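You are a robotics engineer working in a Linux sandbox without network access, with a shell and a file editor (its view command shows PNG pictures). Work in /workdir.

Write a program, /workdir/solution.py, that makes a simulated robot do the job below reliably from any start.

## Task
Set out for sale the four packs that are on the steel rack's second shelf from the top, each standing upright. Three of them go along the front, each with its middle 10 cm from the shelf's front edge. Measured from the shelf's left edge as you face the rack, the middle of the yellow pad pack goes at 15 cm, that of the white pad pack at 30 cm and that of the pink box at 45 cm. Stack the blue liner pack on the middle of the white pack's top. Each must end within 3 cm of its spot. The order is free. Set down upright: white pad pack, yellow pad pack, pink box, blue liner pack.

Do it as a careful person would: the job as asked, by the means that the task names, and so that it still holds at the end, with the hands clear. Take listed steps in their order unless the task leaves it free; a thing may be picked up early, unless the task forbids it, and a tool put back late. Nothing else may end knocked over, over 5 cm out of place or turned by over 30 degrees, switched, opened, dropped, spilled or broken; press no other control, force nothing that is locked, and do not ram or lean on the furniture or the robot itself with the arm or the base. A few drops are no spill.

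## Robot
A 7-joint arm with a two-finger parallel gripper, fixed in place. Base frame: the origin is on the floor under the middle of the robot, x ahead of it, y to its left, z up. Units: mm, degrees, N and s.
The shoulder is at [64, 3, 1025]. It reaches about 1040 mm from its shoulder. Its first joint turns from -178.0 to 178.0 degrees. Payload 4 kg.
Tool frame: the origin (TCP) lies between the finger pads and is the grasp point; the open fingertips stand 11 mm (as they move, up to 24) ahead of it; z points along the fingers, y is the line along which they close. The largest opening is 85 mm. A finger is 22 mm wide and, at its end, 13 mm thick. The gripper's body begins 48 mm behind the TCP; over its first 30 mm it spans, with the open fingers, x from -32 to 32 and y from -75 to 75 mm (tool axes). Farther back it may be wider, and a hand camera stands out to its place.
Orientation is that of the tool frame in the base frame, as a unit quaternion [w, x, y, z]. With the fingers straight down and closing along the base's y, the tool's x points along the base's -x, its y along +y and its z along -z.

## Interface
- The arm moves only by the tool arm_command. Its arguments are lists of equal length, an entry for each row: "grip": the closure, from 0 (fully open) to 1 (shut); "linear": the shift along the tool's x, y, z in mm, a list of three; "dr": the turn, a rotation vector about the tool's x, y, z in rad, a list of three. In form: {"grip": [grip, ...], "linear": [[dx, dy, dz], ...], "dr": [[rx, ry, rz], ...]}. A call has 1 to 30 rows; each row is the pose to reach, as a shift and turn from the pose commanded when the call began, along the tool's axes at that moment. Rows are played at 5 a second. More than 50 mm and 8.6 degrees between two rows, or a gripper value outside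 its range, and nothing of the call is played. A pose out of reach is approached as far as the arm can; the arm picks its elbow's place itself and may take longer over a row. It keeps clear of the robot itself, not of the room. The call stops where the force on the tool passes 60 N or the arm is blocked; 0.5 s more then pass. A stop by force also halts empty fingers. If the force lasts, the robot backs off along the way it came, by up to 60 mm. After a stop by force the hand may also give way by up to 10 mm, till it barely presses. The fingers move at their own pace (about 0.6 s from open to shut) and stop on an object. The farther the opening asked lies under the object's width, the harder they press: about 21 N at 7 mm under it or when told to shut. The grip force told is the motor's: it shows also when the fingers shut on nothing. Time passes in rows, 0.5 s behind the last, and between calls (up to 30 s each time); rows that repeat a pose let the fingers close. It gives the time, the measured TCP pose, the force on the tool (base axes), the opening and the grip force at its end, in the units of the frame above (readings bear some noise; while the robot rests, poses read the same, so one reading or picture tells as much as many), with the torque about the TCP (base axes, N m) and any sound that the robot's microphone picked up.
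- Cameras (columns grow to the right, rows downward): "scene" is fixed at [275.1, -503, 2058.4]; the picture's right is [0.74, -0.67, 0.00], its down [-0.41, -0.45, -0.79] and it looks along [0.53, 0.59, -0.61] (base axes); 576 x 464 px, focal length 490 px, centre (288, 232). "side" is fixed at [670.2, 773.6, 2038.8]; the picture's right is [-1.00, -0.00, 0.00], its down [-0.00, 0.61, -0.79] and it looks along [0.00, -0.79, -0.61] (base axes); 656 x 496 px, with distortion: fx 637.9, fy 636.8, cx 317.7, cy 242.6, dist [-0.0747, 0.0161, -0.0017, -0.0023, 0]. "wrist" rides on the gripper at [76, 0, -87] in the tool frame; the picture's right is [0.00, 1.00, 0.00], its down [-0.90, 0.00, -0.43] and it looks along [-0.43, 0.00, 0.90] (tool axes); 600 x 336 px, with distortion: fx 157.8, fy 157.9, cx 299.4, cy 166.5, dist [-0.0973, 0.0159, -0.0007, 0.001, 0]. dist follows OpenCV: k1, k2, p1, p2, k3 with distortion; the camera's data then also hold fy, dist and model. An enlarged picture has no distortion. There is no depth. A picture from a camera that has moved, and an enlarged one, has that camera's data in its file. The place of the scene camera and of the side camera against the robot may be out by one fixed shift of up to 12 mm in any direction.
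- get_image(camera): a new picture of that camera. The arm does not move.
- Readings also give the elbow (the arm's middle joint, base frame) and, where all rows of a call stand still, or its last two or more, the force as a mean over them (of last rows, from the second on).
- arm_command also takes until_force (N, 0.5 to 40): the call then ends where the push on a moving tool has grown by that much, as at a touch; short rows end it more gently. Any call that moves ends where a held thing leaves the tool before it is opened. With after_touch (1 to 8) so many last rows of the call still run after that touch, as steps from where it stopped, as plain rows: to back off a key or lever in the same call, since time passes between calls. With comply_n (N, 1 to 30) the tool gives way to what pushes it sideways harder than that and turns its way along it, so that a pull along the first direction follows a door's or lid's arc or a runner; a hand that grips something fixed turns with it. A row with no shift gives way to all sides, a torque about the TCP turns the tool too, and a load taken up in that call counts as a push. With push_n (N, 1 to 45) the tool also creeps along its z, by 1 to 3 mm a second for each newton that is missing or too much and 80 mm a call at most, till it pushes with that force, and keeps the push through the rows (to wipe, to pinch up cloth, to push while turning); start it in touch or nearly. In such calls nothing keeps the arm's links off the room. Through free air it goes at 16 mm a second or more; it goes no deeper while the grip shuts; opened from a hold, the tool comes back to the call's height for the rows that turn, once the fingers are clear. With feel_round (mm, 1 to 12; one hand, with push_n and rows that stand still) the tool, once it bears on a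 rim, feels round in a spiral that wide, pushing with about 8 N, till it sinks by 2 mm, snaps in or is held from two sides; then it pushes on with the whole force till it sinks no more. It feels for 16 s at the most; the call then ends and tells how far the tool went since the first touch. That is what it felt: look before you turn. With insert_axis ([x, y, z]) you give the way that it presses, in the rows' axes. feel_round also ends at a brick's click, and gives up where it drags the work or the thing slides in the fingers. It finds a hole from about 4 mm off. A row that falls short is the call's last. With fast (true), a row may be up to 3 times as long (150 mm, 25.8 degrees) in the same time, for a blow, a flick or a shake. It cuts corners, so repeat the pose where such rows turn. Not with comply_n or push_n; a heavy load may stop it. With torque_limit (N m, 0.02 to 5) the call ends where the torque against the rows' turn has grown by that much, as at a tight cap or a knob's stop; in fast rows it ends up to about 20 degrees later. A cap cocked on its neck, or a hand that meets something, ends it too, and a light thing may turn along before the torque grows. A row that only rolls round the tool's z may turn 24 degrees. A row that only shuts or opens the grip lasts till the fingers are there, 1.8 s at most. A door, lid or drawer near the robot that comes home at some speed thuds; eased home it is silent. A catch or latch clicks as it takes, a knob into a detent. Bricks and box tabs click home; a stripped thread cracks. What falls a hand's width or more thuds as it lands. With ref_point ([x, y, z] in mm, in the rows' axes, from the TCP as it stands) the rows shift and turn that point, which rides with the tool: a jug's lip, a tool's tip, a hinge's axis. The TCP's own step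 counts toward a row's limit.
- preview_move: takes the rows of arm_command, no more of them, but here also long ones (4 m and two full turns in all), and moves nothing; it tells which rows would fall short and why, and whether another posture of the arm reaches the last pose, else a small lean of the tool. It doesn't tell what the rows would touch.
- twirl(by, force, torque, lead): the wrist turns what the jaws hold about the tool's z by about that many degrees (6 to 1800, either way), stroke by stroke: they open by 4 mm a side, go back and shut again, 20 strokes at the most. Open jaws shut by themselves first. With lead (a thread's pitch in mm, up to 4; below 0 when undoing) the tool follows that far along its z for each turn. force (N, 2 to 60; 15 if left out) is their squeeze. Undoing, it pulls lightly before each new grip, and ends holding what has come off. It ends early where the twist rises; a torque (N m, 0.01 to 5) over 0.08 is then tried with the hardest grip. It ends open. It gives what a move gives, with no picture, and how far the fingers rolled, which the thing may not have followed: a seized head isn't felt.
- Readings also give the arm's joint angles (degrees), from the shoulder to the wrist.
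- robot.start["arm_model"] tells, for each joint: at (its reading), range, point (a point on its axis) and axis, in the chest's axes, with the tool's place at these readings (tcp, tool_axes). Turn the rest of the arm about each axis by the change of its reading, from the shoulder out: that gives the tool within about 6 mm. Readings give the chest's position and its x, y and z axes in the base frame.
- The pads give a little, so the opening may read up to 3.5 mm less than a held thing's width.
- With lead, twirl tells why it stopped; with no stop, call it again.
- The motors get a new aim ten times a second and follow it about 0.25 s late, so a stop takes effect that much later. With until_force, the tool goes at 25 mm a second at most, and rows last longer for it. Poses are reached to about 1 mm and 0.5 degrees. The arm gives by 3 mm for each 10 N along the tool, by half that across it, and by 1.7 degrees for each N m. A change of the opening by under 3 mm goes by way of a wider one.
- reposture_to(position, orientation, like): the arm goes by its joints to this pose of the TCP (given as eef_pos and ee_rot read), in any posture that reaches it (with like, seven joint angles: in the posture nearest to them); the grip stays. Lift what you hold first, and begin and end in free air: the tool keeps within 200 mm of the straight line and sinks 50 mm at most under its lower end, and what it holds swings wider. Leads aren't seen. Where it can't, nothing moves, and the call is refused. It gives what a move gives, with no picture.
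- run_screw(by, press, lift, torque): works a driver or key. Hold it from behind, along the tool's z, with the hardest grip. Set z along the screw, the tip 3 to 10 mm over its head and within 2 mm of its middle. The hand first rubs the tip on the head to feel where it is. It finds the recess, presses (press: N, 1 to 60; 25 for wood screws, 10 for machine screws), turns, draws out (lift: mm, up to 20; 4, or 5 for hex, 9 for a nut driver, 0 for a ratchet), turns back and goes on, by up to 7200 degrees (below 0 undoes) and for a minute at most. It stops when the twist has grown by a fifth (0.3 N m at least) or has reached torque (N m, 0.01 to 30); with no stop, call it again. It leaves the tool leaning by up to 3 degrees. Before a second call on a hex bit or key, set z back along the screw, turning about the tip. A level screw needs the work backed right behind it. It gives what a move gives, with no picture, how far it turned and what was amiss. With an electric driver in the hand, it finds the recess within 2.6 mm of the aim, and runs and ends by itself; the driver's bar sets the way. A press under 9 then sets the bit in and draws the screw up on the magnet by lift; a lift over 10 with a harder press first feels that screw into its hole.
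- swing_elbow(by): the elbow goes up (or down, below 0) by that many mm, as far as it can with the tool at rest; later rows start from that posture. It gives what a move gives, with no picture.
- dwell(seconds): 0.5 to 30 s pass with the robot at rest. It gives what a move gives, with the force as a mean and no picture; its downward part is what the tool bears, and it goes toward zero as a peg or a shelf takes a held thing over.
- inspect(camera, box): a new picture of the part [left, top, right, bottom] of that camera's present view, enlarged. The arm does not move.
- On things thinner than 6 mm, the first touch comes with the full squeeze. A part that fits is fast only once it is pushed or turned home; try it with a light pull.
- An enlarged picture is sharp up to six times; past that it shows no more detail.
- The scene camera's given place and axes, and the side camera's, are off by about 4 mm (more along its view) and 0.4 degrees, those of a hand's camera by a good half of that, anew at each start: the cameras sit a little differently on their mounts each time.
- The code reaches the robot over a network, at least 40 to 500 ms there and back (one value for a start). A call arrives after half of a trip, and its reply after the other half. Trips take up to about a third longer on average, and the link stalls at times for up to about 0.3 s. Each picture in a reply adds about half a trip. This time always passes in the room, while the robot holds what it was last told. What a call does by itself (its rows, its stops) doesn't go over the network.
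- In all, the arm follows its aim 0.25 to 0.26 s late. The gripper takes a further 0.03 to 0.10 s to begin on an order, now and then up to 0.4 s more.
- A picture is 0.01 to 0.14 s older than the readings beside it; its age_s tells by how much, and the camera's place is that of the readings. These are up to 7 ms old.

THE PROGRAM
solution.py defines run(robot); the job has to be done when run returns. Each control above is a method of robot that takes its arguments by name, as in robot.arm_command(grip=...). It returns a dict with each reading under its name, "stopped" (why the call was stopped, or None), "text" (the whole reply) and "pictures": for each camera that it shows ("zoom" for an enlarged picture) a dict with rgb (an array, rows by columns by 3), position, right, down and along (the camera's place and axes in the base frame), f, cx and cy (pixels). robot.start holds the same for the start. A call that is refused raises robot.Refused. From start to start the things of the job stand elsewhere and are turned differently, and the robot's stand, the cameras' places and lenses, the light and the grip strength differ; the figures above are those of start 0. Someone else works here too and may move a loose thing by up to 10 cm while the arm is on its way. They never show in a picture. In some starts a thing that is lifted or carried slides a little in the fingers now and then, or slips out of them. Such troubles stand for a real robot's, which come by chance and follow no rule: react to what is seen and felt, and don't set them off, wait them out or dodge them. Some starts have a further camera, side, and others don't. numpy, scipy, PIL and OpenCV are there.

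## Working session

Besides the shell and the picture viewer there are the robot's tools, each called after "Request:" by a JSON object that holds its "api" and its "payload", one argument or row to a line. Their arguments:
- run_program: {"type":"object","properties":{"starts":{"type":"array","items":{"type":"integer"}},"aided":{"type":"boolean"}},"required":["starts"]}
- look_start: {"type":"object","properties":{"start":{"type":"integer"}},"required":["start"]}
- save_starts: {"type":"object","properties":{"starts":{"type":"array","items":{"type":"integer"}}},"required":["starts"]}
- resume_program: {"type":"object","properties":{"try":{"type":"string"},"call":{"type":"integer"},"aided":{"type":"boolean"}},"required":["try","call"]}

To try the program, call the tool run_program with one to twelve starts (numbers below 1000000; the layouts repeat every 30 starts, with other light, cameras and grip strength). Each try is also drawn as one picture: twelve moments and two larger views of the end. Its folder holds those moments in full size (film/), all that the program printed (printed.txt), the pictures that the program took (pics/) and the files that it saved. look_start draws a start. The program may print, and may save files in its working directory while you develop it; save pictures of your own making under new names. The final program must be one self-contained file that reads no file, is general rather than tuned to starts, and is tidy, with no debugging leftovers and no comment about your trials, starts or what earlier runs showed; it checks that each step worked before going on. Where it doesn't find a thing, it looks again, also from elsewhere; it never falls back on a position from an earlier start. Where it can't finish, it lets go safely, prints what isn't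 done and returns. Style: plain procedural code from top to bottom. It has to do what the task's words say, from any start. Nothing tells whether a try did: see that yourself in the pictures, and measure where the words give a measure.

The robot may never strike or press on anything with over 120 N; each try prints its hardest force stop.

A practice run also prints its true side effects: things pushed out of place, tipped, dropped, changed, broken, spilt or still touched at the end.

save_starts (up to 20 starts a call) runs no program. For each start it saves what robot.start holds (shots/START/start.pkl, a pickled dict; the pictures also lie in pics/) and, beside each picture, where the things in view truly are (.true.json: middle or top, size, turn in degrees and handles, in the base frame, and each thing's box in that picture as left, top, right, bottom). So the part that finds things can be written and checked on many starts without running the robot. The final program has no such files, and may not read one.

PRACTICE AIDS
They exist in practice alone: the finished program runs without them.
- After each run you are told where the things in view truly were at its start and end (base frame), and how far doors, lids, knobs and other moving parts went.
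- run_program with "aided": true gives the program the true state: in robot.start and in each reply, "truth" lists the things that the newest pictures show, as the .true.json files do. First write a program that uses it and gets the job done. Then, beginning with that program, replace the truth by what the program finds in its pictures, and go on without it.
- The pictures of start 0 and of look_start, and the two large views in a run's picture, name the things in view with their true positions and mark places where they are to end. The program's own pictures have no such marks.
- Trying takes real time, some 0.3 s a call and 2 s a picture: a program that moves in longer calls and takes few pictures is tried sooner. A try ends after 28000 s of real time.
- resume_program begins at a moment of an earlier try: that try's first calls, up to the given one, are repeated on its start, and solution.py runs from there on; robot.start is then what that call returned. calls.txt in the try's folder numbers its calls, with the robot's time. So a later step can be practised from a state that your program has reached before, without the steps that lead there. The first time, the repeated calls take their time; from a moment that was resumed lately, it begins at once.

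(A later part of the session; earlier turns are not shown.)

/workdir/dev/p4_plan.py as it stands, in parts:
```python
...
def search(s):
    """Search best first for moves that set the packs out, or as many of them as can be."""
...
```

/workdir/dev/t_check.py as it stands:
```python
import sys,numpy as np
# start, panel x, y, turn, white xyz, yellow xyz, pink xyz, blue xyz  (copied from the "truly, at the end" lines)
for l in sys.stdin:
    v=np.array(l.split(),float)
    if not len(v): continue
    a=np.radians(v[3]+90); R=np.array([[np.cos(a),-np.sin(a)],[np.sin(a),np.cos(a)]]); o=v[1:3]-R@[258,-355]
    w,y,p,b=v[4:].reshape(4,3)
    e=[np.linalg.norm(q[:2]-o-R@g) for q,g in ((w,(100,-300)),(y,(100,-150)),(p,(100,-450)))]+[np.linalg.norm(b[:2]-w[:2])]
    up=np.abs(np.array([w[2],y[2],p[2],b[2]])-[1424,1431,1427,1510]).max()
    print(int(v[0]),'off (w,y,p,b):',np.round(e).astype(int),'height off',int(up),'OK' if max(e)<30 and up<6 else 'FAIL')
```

View /workdir/pics/ends.png

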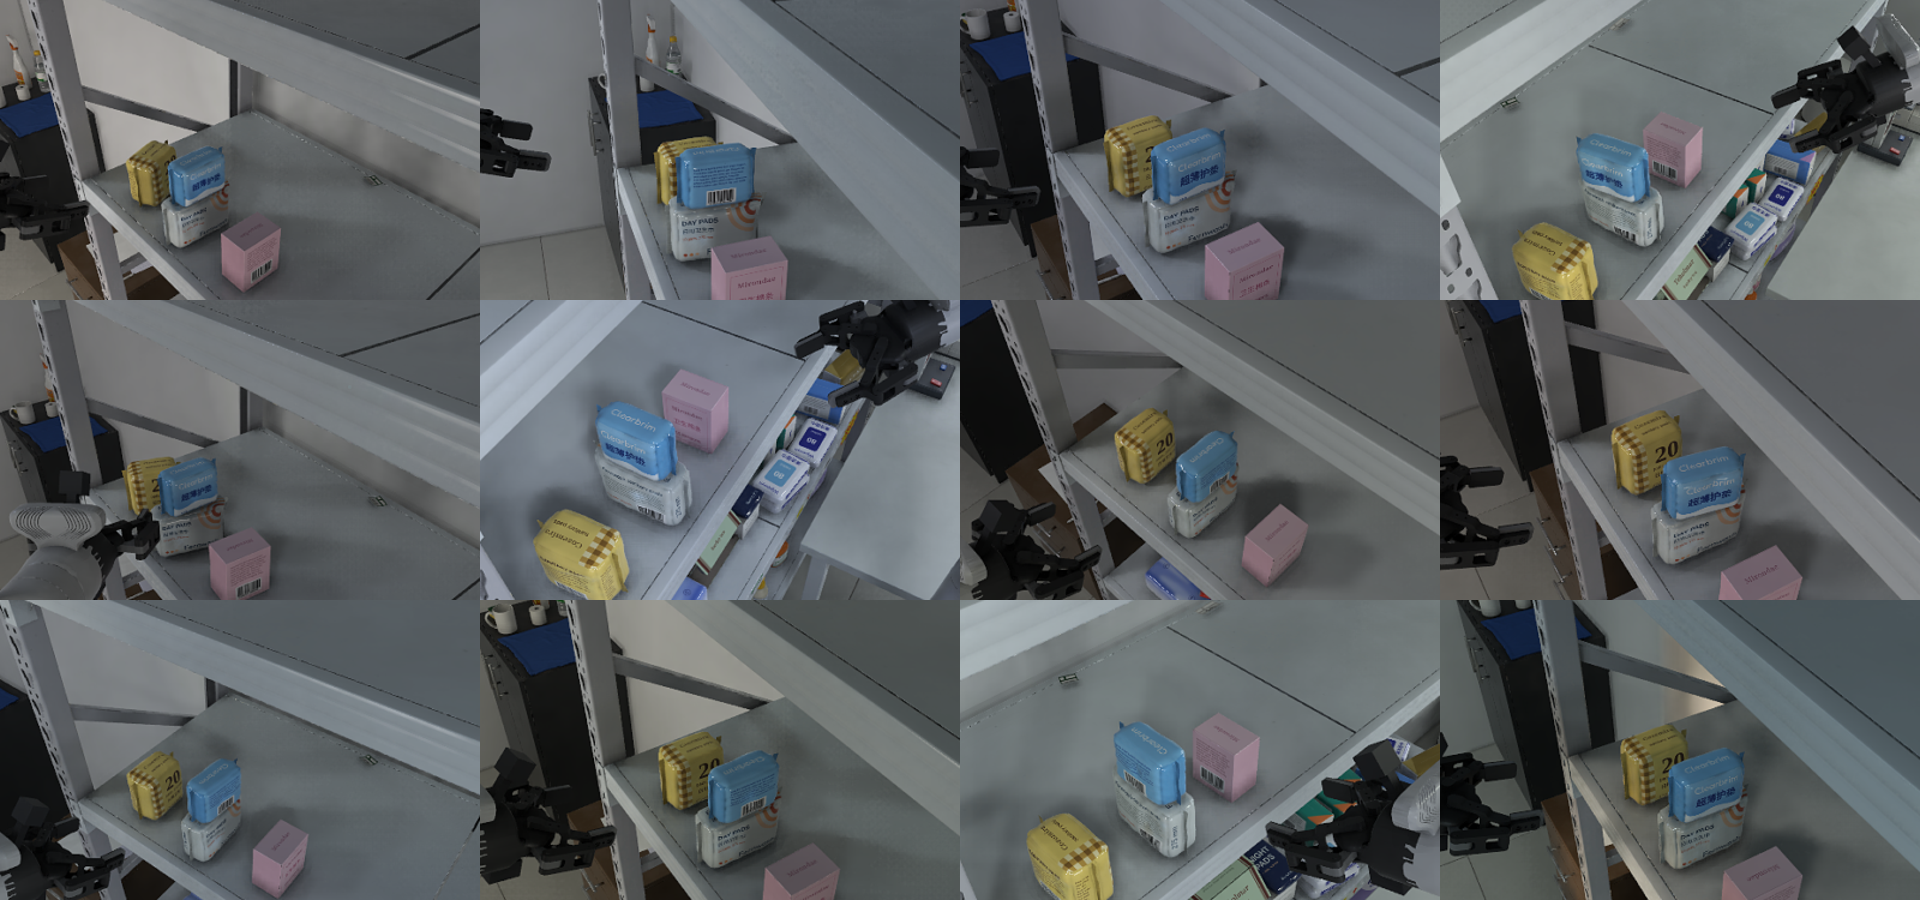

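Request:
{"api": "run_program", "payload": {
  "starts": [82,83,84,85,86,87,88,89,90,91,92,93]
}}

```text
start 82: the program ran to its end; ended at 361 s after 137 calls; force stops 0; side effects: none; picture: runs/040_start82/film.png
truly, at the start (base frame, mm): white pad pack middle [570.0, 97.0, 1424.0], turned 0.0 degrees; third shelf's left panel top [658.0, -155.0, 1377.0], turned -90.0 degrees; yellow pad pack middle [474.0, -247.0, 1431.0], turned 0.0 degrees; pink tampon box middle [519.0, -395.0, 1427.0], turned 157.0 degrees; blue liner pack middle [646.0, -330.0, 1418.0], turned 104.0 degrees
truly, at the end (base frame, mm): white pad pack middle [501.0, -102.0, 1423.0]; third shelf's left panel top [658.0, -155.0, 1377.0], turned -90.0 degrees; yellow pad pack middle [502.0, 50.0, 1430.0]; pink tampon box middle [503.0, -252.0, 1427.0]; blue liner pack middle [505.0, -101.0, 1508.0]
All four packs are set out.

start 83: the program ran to its end; ended at 623 s after 227 calls; force stops 0; side effects: none; picture: runs/040_start83/film.png
truly, at the start (base frame, mm): white pad pack middle [580.0, 76.0, 1424.0], turned 45.0 degrees; third shelf's left panel top [787.0, 73.0, 1377.0], turned -45.0 degrees; yellow pad pack middle [721.0, -122.0, 1431.0], turned 45.0 degrees; pink tampon box middle [849.0, -225.0, 1427.0], turned -134.0 degrees; blue liner pack middle [894.0, -33.0, 1418.0], turned 153.0 degrees; black night pad pack middle [719.0, 123.0, 933.0], turned -29.0 degrees; bagged cloth pack middle [721.0, 144.0, 912.0], turned -16.0 degrees
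truly, at the end (base frame, mm): white pad pack middle [636.0, 4.0, 1423.0]; third shelf's left panel top [787.0, 73.0, 1377.0], turned -45.0 degrees; yellow pad pack middle [530.0, 110.0, 1430.0]; pink tampon box middle [746.0, -101.0, 1427.0]; blue liner pack middle [642.0, 1.0, 1508.0]
All four packs are set out.

start 84: the program ran to its end; ended at 409 s after 134 calls; force stops 0; side effects: none; picture: runs/040_start84/film.png
truly, at the start (base frame, mm): white pad pack middle [724.0, 305.0, 1424.0], turned 0.0 degrees; third shelf's left panel top [808.0, 95.0, 1377.0], turned -90.0 degrees; yellow pad pack middle [642.0, 8.0, 1431.0], turned 0.0 degrees; pink tampon box middle [671.0, -183.0, 1427.0], turned 165.0 degrees; blue liner pack middle [790.0, -103.0, 1418.0], turned 89.0 degrees; upper tea carton flap middle [671.0, -83.0, 929.0], turned to 41.9 degrees (shut 0.0, open 140.0); lower tea carton flap middle [671.0, -83.0, 821.0], turned to 86.0 degrees (shut 0.0, open 86.0)
truly, at the end (base frame, mm): white pad pack middle [653.0, 151.0, 1424.0]; third shelf's left panel top [808.0, 95.0, 1377.0], turned -90.0 degrees; yellow pad pack middle [651.0, 304.0, 1430.0]; pink tampon box middle [652.0, 2.0, 1427.0]; blue liner pack middle [655.0, 156.0, 1509.0]
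truly, parts that move: upper tea carton flap turns from 0 (shut) to 140 (open) degrees: 41.9 at the start, 41.9 to 41.9 on the way, 41.9 at the end; lower tea carton flap turns from 0 (shut) to 86 (open) degrees: 86 at the start, 86 to 86 on the way, 86 at the end
All four packs are set out.

start 85: the program ran to its end; ended at 326 s after 131 calls; force stops 0; side effects: none; picture: runs/040_start85/film.png
truly, at the start (base frame, mm): white pad pack middle [757.0, 206.0, 1424.0], turned 0.0 degrees; third shelf's left panel top [858.0, -55.0, 1377.0], turned -90.0 degrees; yellow pad pack middle [677.0, -130.0, 1431.0], turned 0.0 degrees; pink tampon box middle [684.0, -310.0, 1427.0], turned -62.0 degrees; blue liner pack middle [841.0, -208.0, 1418.0], turned -151.0 degrees
truly, at the end (base frame, mm): white pad pack middle [701.0, -1.0, 1424.0]; third shelf's left panel top [858.0, -55.0, 1377.0], turned -90.0 degrees; yellow pad pack middle [704.0, 149.0, 1430.0]; pink tampon box middle [696.0, -153.0, 1427.0]; blue liner pack middle [703.0, -3.0, 1510.0]
All four packs are set out.

start 86: the program ran to its end; ended at 456 s after 159 calls; force stops 0; side effects: none; picture: runs/040_start86/film.png
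truly, at the start (base frame, mm): white pad pack middle [715.0, 183.0, 1424.0], turned 0.0 degrees; third shelf's left panel top [858.0, -55.0, 1377.0], turned -90.0 degrees; yellow pad pack middle [688.0, -156.0, 1431.0], turned 0.0 degrees; pink tampon box middle [726.0, -270.0, 1427.0], turned 79.0 degrees; blue liner pack middle [835.0, -220.0, 1418.0], turned -74.0 degrees
truly, at the end (base frame, mm): white pad pack middle [702.0, 4.0, 1424.0]; third shelf's left panel top [858.0, -55.0, 1377.0], turned -90.0 degrees; yellow pad pack middle [705.0, 152.0, 1430.0]; pink tampon box middle [704.0, -150.0, 1427.0]; blue liner pack middle [704.0, -3.0, 1510.0]
All four packs are set out.

start 87: the program ran to its end; ended at 368 s after 145 calls; force stops 0; side effects: none; picture: runs/040_start87/film.png
truly, at the start (base frame, mm): white pad pack middle [668.0, 117.0, 1424.0], turned 0.0 degrees; third shelf's left panel top [758.0, -55.0, 1377.0], turned -90.0 degrees; yellow pad pack middle [575.0, -168.0, 1431.0], turned 0.0 degrees; pink tampon box middle [603.0, -322.0, 1427.0], turned -71.0 degrees; blue liner pack middle [732.0, -216.0, 1418.0], turned -145.0 degrees; upper tea carton flap middle [621.0, -233.0, 929.0], turned to 41.9 degrees (shut 0.0, open 140.0); black night pad pack middle [745.0, 29.0, 933.0], turned -74.0 degrees; barley tea drink box middle [691.0, -179.0, 882.0], turned -90.0 degrees; black night pad pack middle [764.0, -62.0, 938.0], turned -81.0 degrees; lower tea carton flap middle [621.0, -233.0, 821.0], turned to 86.0 degrees (shut 0.0, open 86.0)
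truly, at the end (base frame, mm): white pad pack middle [602.0, 2.0, 1423.0]; third shelf's left panel top [758.0, -55.0, 1377.0], turned -90.0 degrees; yellow pad pack middle [605.0, 150.0, 1430.0]; pink tampon box middle [604.0, -151.0, 1427.0]; blue liner pack middle [605.0, 4.0, 1508.0]
truly, parts that move: upper tea carton flap turns from 0 (shut) to 140 (open) degrees: 41.9 at the start, 41.9 to 41.9 on the way, 41.9 at the end; lower tea carton flap turns from 0 (shut) to 86 (open) degrees: 86 at the start, 86 to 86 on the way, 86 at the end
All four packs are set out.

start 88: the program ran to its end; ended at 344 s after 128 calls; force stops 0; side effects: none; picture: runs/040_start88/film.png
truly, at the start (base frame, mm): white pad pack middle [721.0, 116.0, 1424.0], turned 0.0 degrees; third shelf's left panel top [808.0, -5.0, 1377.0], turned -90.0 degrees; yellow pad pack middle [671.0, -92.0, 1431.0], turned 0.0 degrees; pink tampon box middle [644.0, -267.0, 1427.0], turned -178.0 degrees; blue liner pack middle [778.0, -204.0, 1418.0], turned 16.0 degrees; upper tea carton flap middle [671.0, -183.0, 929.0], turned to 41.9 degrees (shut 0.0, open 140.0)
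truly, at the end (base frame, mm): white pad pack middle [654.0, 48.0, 1423.0]; third shelf's left panel top [808.0, -5.0, 1377.0], turned -90.0 degrees; yellow pad pack middle [650.0, 198.0, 1430.0]; pink tampon box middle [652.0, -102.0, 1427.0]; blue liner pack middle [651.0, 49.0, 1508.0]
truly, parts that move: upper tea carton flap turns from 0 (shut) to 140 (open) degrees: 41.9 at the start, 41.9 to 41.9 on the way, 41.9 at the end
All four packs are set out.

start 89: the program ran to its end; ended at 326 s after 133 calls; force stops 0; side effects: none; picture: runs/040_start89/film.png
truly, at the start (base frame, mm): white pad pack middle [751.0, 331.0, 1424.0], turned 0.0 degrees; third shelf's left panel top [858.0, 45.0, 1377.0], turned -90.0 degrees; yellow pad pack middle [700.0, -67.0, 1431.0], turned 0.0 degrees; pink tampon box middle [704.0, -217.0, 1427.0], turned -24.0 degrees; blue liner pack middle [845.0, -128.0, 1418.0], turned 152.0 degrees; upper tea carton flap middle [721.0, -133.0, 929.0], turned to 41.9 degrees (shut 0.0, open 140.0)
truly, at the end (base frame, mm): white pad pack middle [705.0, 99.0, 1424.0]; third shelf's left panel top [858.0, 45.0, 1377.0], turned -90.0 degrees; yellow pad pack middle [700.0, 248.0, 1430.0]; pink tampon box middle [701.0, -53.0, 1427.0]; blue liner pack middle [703.0, 99.0, 1510.0]
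truly, parts that move: upper tea carton flap turns from 0 (shut) to 140 (open) degrees: 41.9 at the start, 41.9 to 41.9 on the way, 41.9 at the end
Trying again, as the pink pack did not arrive: the grasp missed.
All four packs are set out.

start 90: the program ran to its end; ended at 305 s after 120 calls; force stops 0; side effects: none; picture: runs/040_start90/film.png
truly, at the start (base frame, mm): white pad pack middle [751.0, 280.0, 1424.0], turned 0.0 degrees; third shelf's left panel top [858.0, 45.0, 1377.0], turned -90.0 degrees; yellow pad pack middle [703.0, -68.0, 1431.0], turned 0.0 degrees; pink tampon box middle [675.0, -170.0, 1427.0], turned 51.0 degrees; blue liner pack middle [869.0, -120.0, 1418.0], turned -20.0 degrees; upper tea carton flap middle [721.0, -133.0, 929.0], turned to 41.9 degrees (shut 0.0, open 140.0)
truly, at the end (base frame, mm): white pad pack middle [702.0, 100.0, 1423.0]; third shelf's left panel top [858.0, 45.0, 1377.0], turned -90.0 degrees; yellow pad pack middle [704.0, 250.0, 1430.0]; pink tampon box middle [703.0, -51.0, 1427.0]; blue liner pack middle [703.0, 102.0, 1510.0]
truly, parts that move: upper tea carton flap turns from 0 (shut) to 140 (open) degrees: 41.9 at the start, 41.9 to 41.9 on the way, 41.9 at the end
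All four packs are set out.

start 91: the program ran to its end; ended at 317 s after 123 calls; force stops 0; side effects: none; picture: runs/040_start91/film.png
truly, at the start (base frame, mm): white pad pack middle [749.0, 325.0, 1424.0], turned 0.0 degrees; third shelf's left panel top [858.0, 45.0, 1377.0], turned -90.0 degrees; yellow pad pack middle [690.0, -42.0, 1431.0], turned 0.0 degrees; pink tampon box middle [692.0, -192.0, 1427.0], turned -7.0 degrees; blue liner pack middle [850.0, -112.0, 1418.0], turned -4.0 degrees; upper tea carton flap middle [721.0, -133.0, 929.0], turned to 41.9 degrees (shut 0.0, open 140.0)
truly, at the end (base frame, mm): white pad pack middle [702.0, 103.0, 1423.0]; third shelf's left panel top [858.0, 45.0, 1377.0], turned -90.0 degrees; yellow pad pack middle [703.0, 253.0, 1430.0]; pink tampon box middle [701.0, -47.0, 1427.0]; blue liner pack middle [703.0, 102.0, 1508.0]
truly, parts that move: upper tea carton flap turns from 0 (shut) to 140 (open) degrees: 41.9 at the start, 41.9 to 41.9 on the way, 41.9 at the end
All four packs are set out.

start 92: the program ran to its end; ended at 359 s after 154 calls; force stops 0; side effects: none; picture: runs/040_start92/film.png
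truly, at the start (base frame, mm): white pad pack middle [517.0, 182.0, 1424.0], turned 45.0 degrees; third shelf's left panel top [717.0, 144.0, 1377.0], turned -45.0 degrees; yellow pad pack middle [648.0, -45.0, 1431.0], turned 45.0 degrees; pink tampon box middle [782.0, -181.0, 1427.0], turned 69.0 degrees; blue liner pack middle [856.0, -16.0, 1418.0], turned -2.0 degrees; black night pad pack middle [648.0, 194.0, 933.0], turned -29.0 degrees; bagged cloth pack middle [651.0, 215.0, 912.0], turned -16.0 degrees; black night pad pack middle [726.0, 143.0, 938.0], turned -36.0 degrees; blue tissue multipack middle [648.0, 207.0, 861.0], turned -43.0 degrees; upper tea carton flap middle [746.0, -80.0, 929.0], turned to 41.9 degrees (shut 0.0, open 140.0)
truly, at the end (base frame, mm): white pad pack middle [565.0, 74.0, 1424.0]; third shelf's left panel top [717.0, 144.0, 1377.0], turned -45.0 degrees; yellow pad pack middle [461.0, 183.0, 1430.0]; pink tampon box middle [666.0, -37.0, 1427.0]; blue liner pack middle [567.0, 67.0, 1510.0]
truly, parts that move: upper tea carton flap turns from 0 (shut) to 140 (open) degrees: 41.9 at the start, 41.9 to 41.9 on the way, 41.9 at the end
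Trying again, as the pink pack did not arrive: it slipped out.
All four packs are set out.

start 93: the program ran to its end; ended at 306 s after 117 calls; force stops 0; side effects: none; picture: runs/040_start93/film.png
truly, at the start (base frame, mm): white pad pack middle [772.0, 171.0, 1424.0], turned 0.0 degrees; third shelf's left panel top [858.0, -55.0, 1377.0], turned -90.0 degrees; yellow pad pack middle [725.0, -140.0, 1431.0], turned 0.0 degrees; pink tampon box middle [714.0, -281.0, 1427.0], turned 13.0 degrees; blue liner pack middle [875.0, -220.0, 1418.0], turned -20.0 degrees
truly, at the end (base frame, mm): white pad pack middle [703.0, 1.0, 1423.0]; third shelf's left panel top [858.0, -55.0, 1377.0], turned -90.0 degrees; yellow pad pack middle [705.0, 150.0, 1430.0]; pink tampon box middle [704.0, -150.0, 1427.0]; blue liner pack middle [702.0, -1.0, 1507.0]
All four packs are set out.
```

```bash
cd /workdir; python dev/t_check.py <<'E'
82 658 -155 -90 501 -102 1423 502 50 1430 503 -252 1427 505 -101 1508
83 787 73 -45 636 4 1423 530 110 1430 746 -101 1427 642 1 1508
84 808 95 -90 653 151 1424 651 304 1430 652 2 1427 655 156 1509
85 858 -55 -90 701 -1 1424 704 149 1430 696 -153 1427 703 -3 1510
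86 858 -55 -90 702 4 1424 705 152 1430 704 -150 1427 704 -3 1510
87 758 -55 -90 602 2 1423 605 150 1430 604 -151 1427 605 4 1508
88 808 -5 -90 654 48 1423 650 198 1430 652 -102 1427 651 49 1508
89 858 45 -90 705 99 1424 700 248 1430 701 -53 1427 703 99 1510
90 858 45 -90 702 100 1423 704 250 1430 703 -51 1427 703 102 1510
91 858 45 -90 702 103 1423 703 253 1430 701 -47 1427 703 102 1508
92 717 144 -45 565 74 1424 461 183 1430 666 -37 1427 567 67 1510
93 858 -55 -90 703 1 1423 705 150 1430 704 -150 1427 702 -1 1507
E
for s in 89 92; do echo == $s; awk '{printf "%s:%s%s ", $1,$2,substr($4,1,1)}' runs/040_start$s/calls.txt; echo; ls runs/040_start$s/pics | grep png | tr '\n' ' '; echo; done
python - <<'E'
import re,glob,numpy as np,collections
D=collections.defaultdict(list)
for f in sorted(glob.glob('/workdir/runs/0*/events.txt')):
    if f.split('/')[-2]<'015': continue
    cur=None; L=list(open(f))
    for i,l in enumerate(L):
        m=re.match(r'CARRY (\w+)',l)
        if m: cur=m.group(1)
        m=re.match(r"\s+grip (\d+) -> ([\d.]+) ([\d.]+)",l)
        if m and cur and 0<int(m.group(1))<85:
            n=next(re.search(r' w ([\d.]+) ([\d.]+)',x) for x in L[i+1:] if ' w ' in x and 'move' in x)
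            D[cur,int(m.group(1))].append([float(m.group(2)),float(m.group(3)),float(n.group(1)),float(n.group(2))]); cur=None
np.set_printoptions(precision=1,suppress=True)
for k,v in D.items(): print(k,len(v)); print(np.percentile(v,[0,10,50,90,100],axis=0).T)
E
```

```text
82 off (w,y,p,b): [2 2 4 4] height off 2 OK
83 off (w,y,p,b): [4 4 6 7] height off 2 OK
84 off (w,y,p,b): [3 4 3 5] height off 1 OK
85 off (w,y,p,b): [1 4 5 3] height off 1 OK
86 off (w,y,p,b): [4 5 4 7] height off 1 OK
87 off (w,y,p,b): [3 5 4 4] height off 2 OK
88 off (w,y,p,b): [4 2 3 3] height off 2 OK
89 off (w,y,p,b): [5 2 3 2] height off 1 OK
90 off (w,y,p,b): [2 4 3 2] height off 1 OK
91 off (w,y,p,b): [4 4 3 1] height off 2 OK
92 off (w,y,p,b): [3 6 7 7] height off 1 OK
93 off (w,y,p,b): [3 5 4 2] height off 3 OK
== 89
1:0.1i 2:9.6r 3:14.9r 4:16.1a 5:16.2i 6:16.4i 7:18.7a 8:18.8i 9:18.9i 10:20.4i 11:24.2a 12:26.9r 13:27.0i 14:32.7a 15:32.8i 16:37.2a 17:37.4i 18:41.8a 19:41.9i 20:47.7a 21:47.8i 22:63.7a 23:63.8i 24:86.7a 25:86.8i 26:92.1a 27:92.2i 28:96.6a 29:103.0a 30:104.6a 31:106.7a 32:108.3a 33:108.4i 34:111.8a 35:112.0i 36:115.8a 37:115.9i 38:118.7a 39:122.5a 40:123.9a 41:126.7a 42:128.3s 43:130.3a 44:131.6a 45:133.6a 46:136.1a 47:137.5a 48:139.9a 49:140.0i 50:145.3a 51:145.4i 52:149.5a 53:149.6i 54:153.1a 55:153.2i 56:156.2a 57:156.3i 58:160.1a 59:160.2i 60:163.0a 61:166.9a 62:168.1a 63:172.9a 64:174.9a 65:177.5a 66:178.7a 67:181.1a 68:181.2i 69:185.5a 70:185.6i 71:189.7a 72:189.7i 73:193.2a 74:197.0a 75:198.4a 76:199.8s 77:204.0a 78:206.2a 79:209.2a 80:210.6a 81:213.0a 82:213.1i 83:218.4a 84:218.5i 85:222.9a 86:224.1a 87:224.2i 88:226.9a 89:230.7a 90:232.1a 91:238.7a 92:240.7a 93:243.6a 94:245.0a 95:247.4a 96:247.5i 97:252.7a 98:252.8i 99:256.9a 100:257.0i 101:259.6a 102:263.4a 103:265.4a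 104:266.8a 105:269.2a 106:269.3i 107:273.5a 108:273.6i 109:276.2a 110:276.3i 111:280.8a 112:280.9i 113:283.4a 114:287.2a 115:288.6a 116:292.2a 117:294.5a 118:296.5a 119:297.7a 120:300.1a 121:300.2i 122:304.7a 123:304.8i 124:307.9a 125:308.0i 126:312.0a 127:314.6r 128:317.1r 129:319.6r 130:319.7i 131:323.4a 132:323.5i 133:326.4a 
000_scene.png 000_side.png 000_wrist.png 001_zoom.png 007_zoom.png 008_zoom.png 010_zoom.png 011_zoom.png 012_zoom.png 017_zoom.png 020_zoom.png 022_zoom.png 025_zoom.png 028_zoom.png 031_zoom.png 034_zoom.png 037_zoom.png 044_zoom.png 047_zoom.png 049_zoom.png 064_zoom.png 067_zoom.png 069_zoom.png 072_zoom.png 074_zoom.png 076_zoom.png 087_zoom.png 090_zoom.png 092_zoom.png 104_zoom.png 106_zoom.png 110_zoom.png 120_zoom.png 123_zoom.png 125_zoom.png 132_zoom.png 134_zoom.png 136_zoom.png 138_zoom.png 149_zoom.png 151_zoom.png 153_zoom.png 159_zoom.png 161_zoom.png 
== 92
1:0.1i 2:6.4r 3:9.1r 4:11.4r 5:13.8r 6:15.0a 7:15.0i 8:15.1i 9:16.9a 10:17.0i 11:17.1i 12:18.5i 13:21.6a 14:21.6i 15:26.3a 16:26.3i 17:30.8a 18:30.8i 19:35.0a 20:35.1i 21:56.0a 22:58.4r 23:58.5i 24:62.5a 25:62.6i 26:67.0a 27:70.8a 28:72.1a 29:75.9a 30:76.9a 31:79.3a 32:82.0a 33:83.4a 34:85.8a 35:85.8i 36:93.2a 37:95.9r 38:98.0r 39:98.1i 40:103.2a 41:103.3i 42:109.1a 43:115.7a 44:117.8a 45:119.4a 46:121.6a 47:123.2a 48:123.2i 49:128.4a 50:130.0r 51:130.0i 52:134.7a 53:134.8i 54:138.2a 55:141.9a 56:143.3a 57:148.7a 58:150.8a 59:153.6a 60:154.8a 61:157.2a 62:157.2i 63:162.3a 64:162.4i 65:166.5a 66:166.5i 67:169.4a 68:169.5i 69:172.5a 70:176.3a 71:177.7a 72:178.9s 73:183.1a 74:185.1a 75:187.9a 76:189.3a 77:191.7a 78:191.7i 79:195.5a 80:195.6i 81:200.2a 82:200.2i 83:211.7a 84:211.8i 85:215.8a 86:215.9i 87:219.2a 88:223.0a 89:224.9a 90:228.5a 91:230.3a 92:231.9a 93:233.2a 94:235.6a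 95:235.7i 96:240.1a 97:242.2r 98:242.2i 99:246.0a 100:246.1i 101:250.2a 102:250.3i 103:253.7a 104:257.5a 105:258.8a 106:261.2a 107:263.7a 108:265.5a 109:267.6a 110:270.1a 111:271.2a 112:273.6a 113:273.6i 114:277.5a 115:277.6i 116:280.8a 117:281.8a 118:281.8i 119:284.1a 120:287.9a 121:289.5a 122:291.3a 123:297.0a 124:299.0a 125:302.3a 126:303.6a 127:306.0a 128:306.1i 129:310.0a 130:310.1i 131:316.2a 132:317.4a 133:318.4a 134:318.4i 135:321.3a 136:325.1a 137:326.9a 138:329.1a 139:332.4a 140:333.6a 141:336.0a 142:336.1i 143:340.1a 144:341.6r 145:341.7i 146:344.9a 147:345.0i 148:349.1a 149:350.9r 150:351.0i 151:354.6a 152:356.1r 153:356.2i 154:358.9a 
000_scene.png 000_side.png 000_wrist.png 001_zoom.png 009_zoom.png 010_zoom.png 012_zoom.png 013_zoom.png 014_zoom.png 017_zoom.png 019_zoom.png 022_zoom.png 024_zoom.png 028_zoom.png 031_zoom.png 044_zoom.png 049_zoom.png 052_zoom.png 062_zoom.png 066_zoom.png 068_zoom.png 080_zoom.png 082_zoom.png 085_zoom.png 087_zoom.png 099_zoom.png 101_zoom.png 104_zoom.png 107_zoom.png 109_zoom.png 120_zoom.png 123_zoom.png 125_zoom.png 128_zoom.png 140_zoom.png 142_zoom.png 146_zoom.png 157_zoom.png 159_zoom.png 164_zoom.png 173_zoom.png 176_zoom.png 178_zoom.png 181_zoom.png 185_zoom.png 
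('white', 44) 23
[[44.3 45.1 45.8 46.4 46.7]
 [ 3.8  4.5  5.7  6.7  7. ]
 [43.9 44.6 45.4 46.2 46.3]
 [ 4.   4.1  4.7  5.4  5.5]]
('yellow', 51) 15
[[51.9 52.2 53.2 53.5 54. ]
 [ 6.   6.1  6.8  7.2  7.6]
 [51.9 52.1 52.7 53.2 53.5]
 [ 4.3  4.9  5.7  6.4  6.4]]
('blue', 35) 12
[[36.4 36.5 37.  37.8 38.2]
 [ 6.1  6.9  7.8  8.8  8.9]
 [36.  36.2 36.6 37.4 37.5]
 [ 5.6  5.9  6.8  7.4  7.8]]
('pink', 50) 30
[[45.3 51.6 52.1 52.5 52.9]
 [ 6.4  6.7  7.3  7.5 12.7]
 [48.9 51.1 51.8 52.5 52.6]
 [ 2.9  5.8  6.6  7.1  7.6]]
('white', 45) 20
[[45.8 46.2 46.8 47.2 47.8]
 [ 4.   5.   5.6  6.1  6.1]
 [45.8 46.  46.4 46.8 47.3]
 [ 3.8  3.9  4.3  4.8  4.8]]
('yellow', 55) 16
[[56.4 56.5 56.9 57.2 57.7]
 [ 5.2  5.4  6.1  6.7  6.9]
 [55.9 56.2 56.6 57.  57.1]
 [ 4.5  4.5  5.1  5.7  6. ]]
('blue', 45) 17
[[45.8 46.  46.4 46.8 47. ]
 [ 2.6  3.3  4.2  4.9  5.6]
 [42.7 44.6 46.4 46.7 47. ]
 [ 2.7  3.1  4.   4.6  4.7]]
```

```bash
cd /workdir; cmp solution.py /tmp/sol_039.py && echo same; wc -l solution.py; ls; ls dev
```

```text
same
1212 solution.py
__pycache__
dev
pics
runs
shots
solution.py
start0
__pycache__
build.py
common.py
devtools.py
ed.py
kin.py
mount.pkl
p0_head.py
p1_geometry.py
p2a_rack.py
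p2b_packs.py
p3_motion.py
p4_plan.py
p5_run.py
rect.py
t_all.py
t_cal.py
t_check.py
t_col.py
t_cue.py
t_dbg.py
t_edge.py
t_f.py
t_feat.py
t_fore.py
t_lay.py
t_loc.py
t_maps.py
t_mont.py
t_now.py
t_null.py
t_plan.py
t_post.py
t_prof.py
t_q.py
t_rack.py
t_rack2.py
t_ref.py
t_see.py
t_shape.py
t_travel.py
t_unfold.py
t_var.py
t_w.py
t_walk.py
watch.py
x_rate.py
x_snag.py
x_state.py
x_stress.py
```

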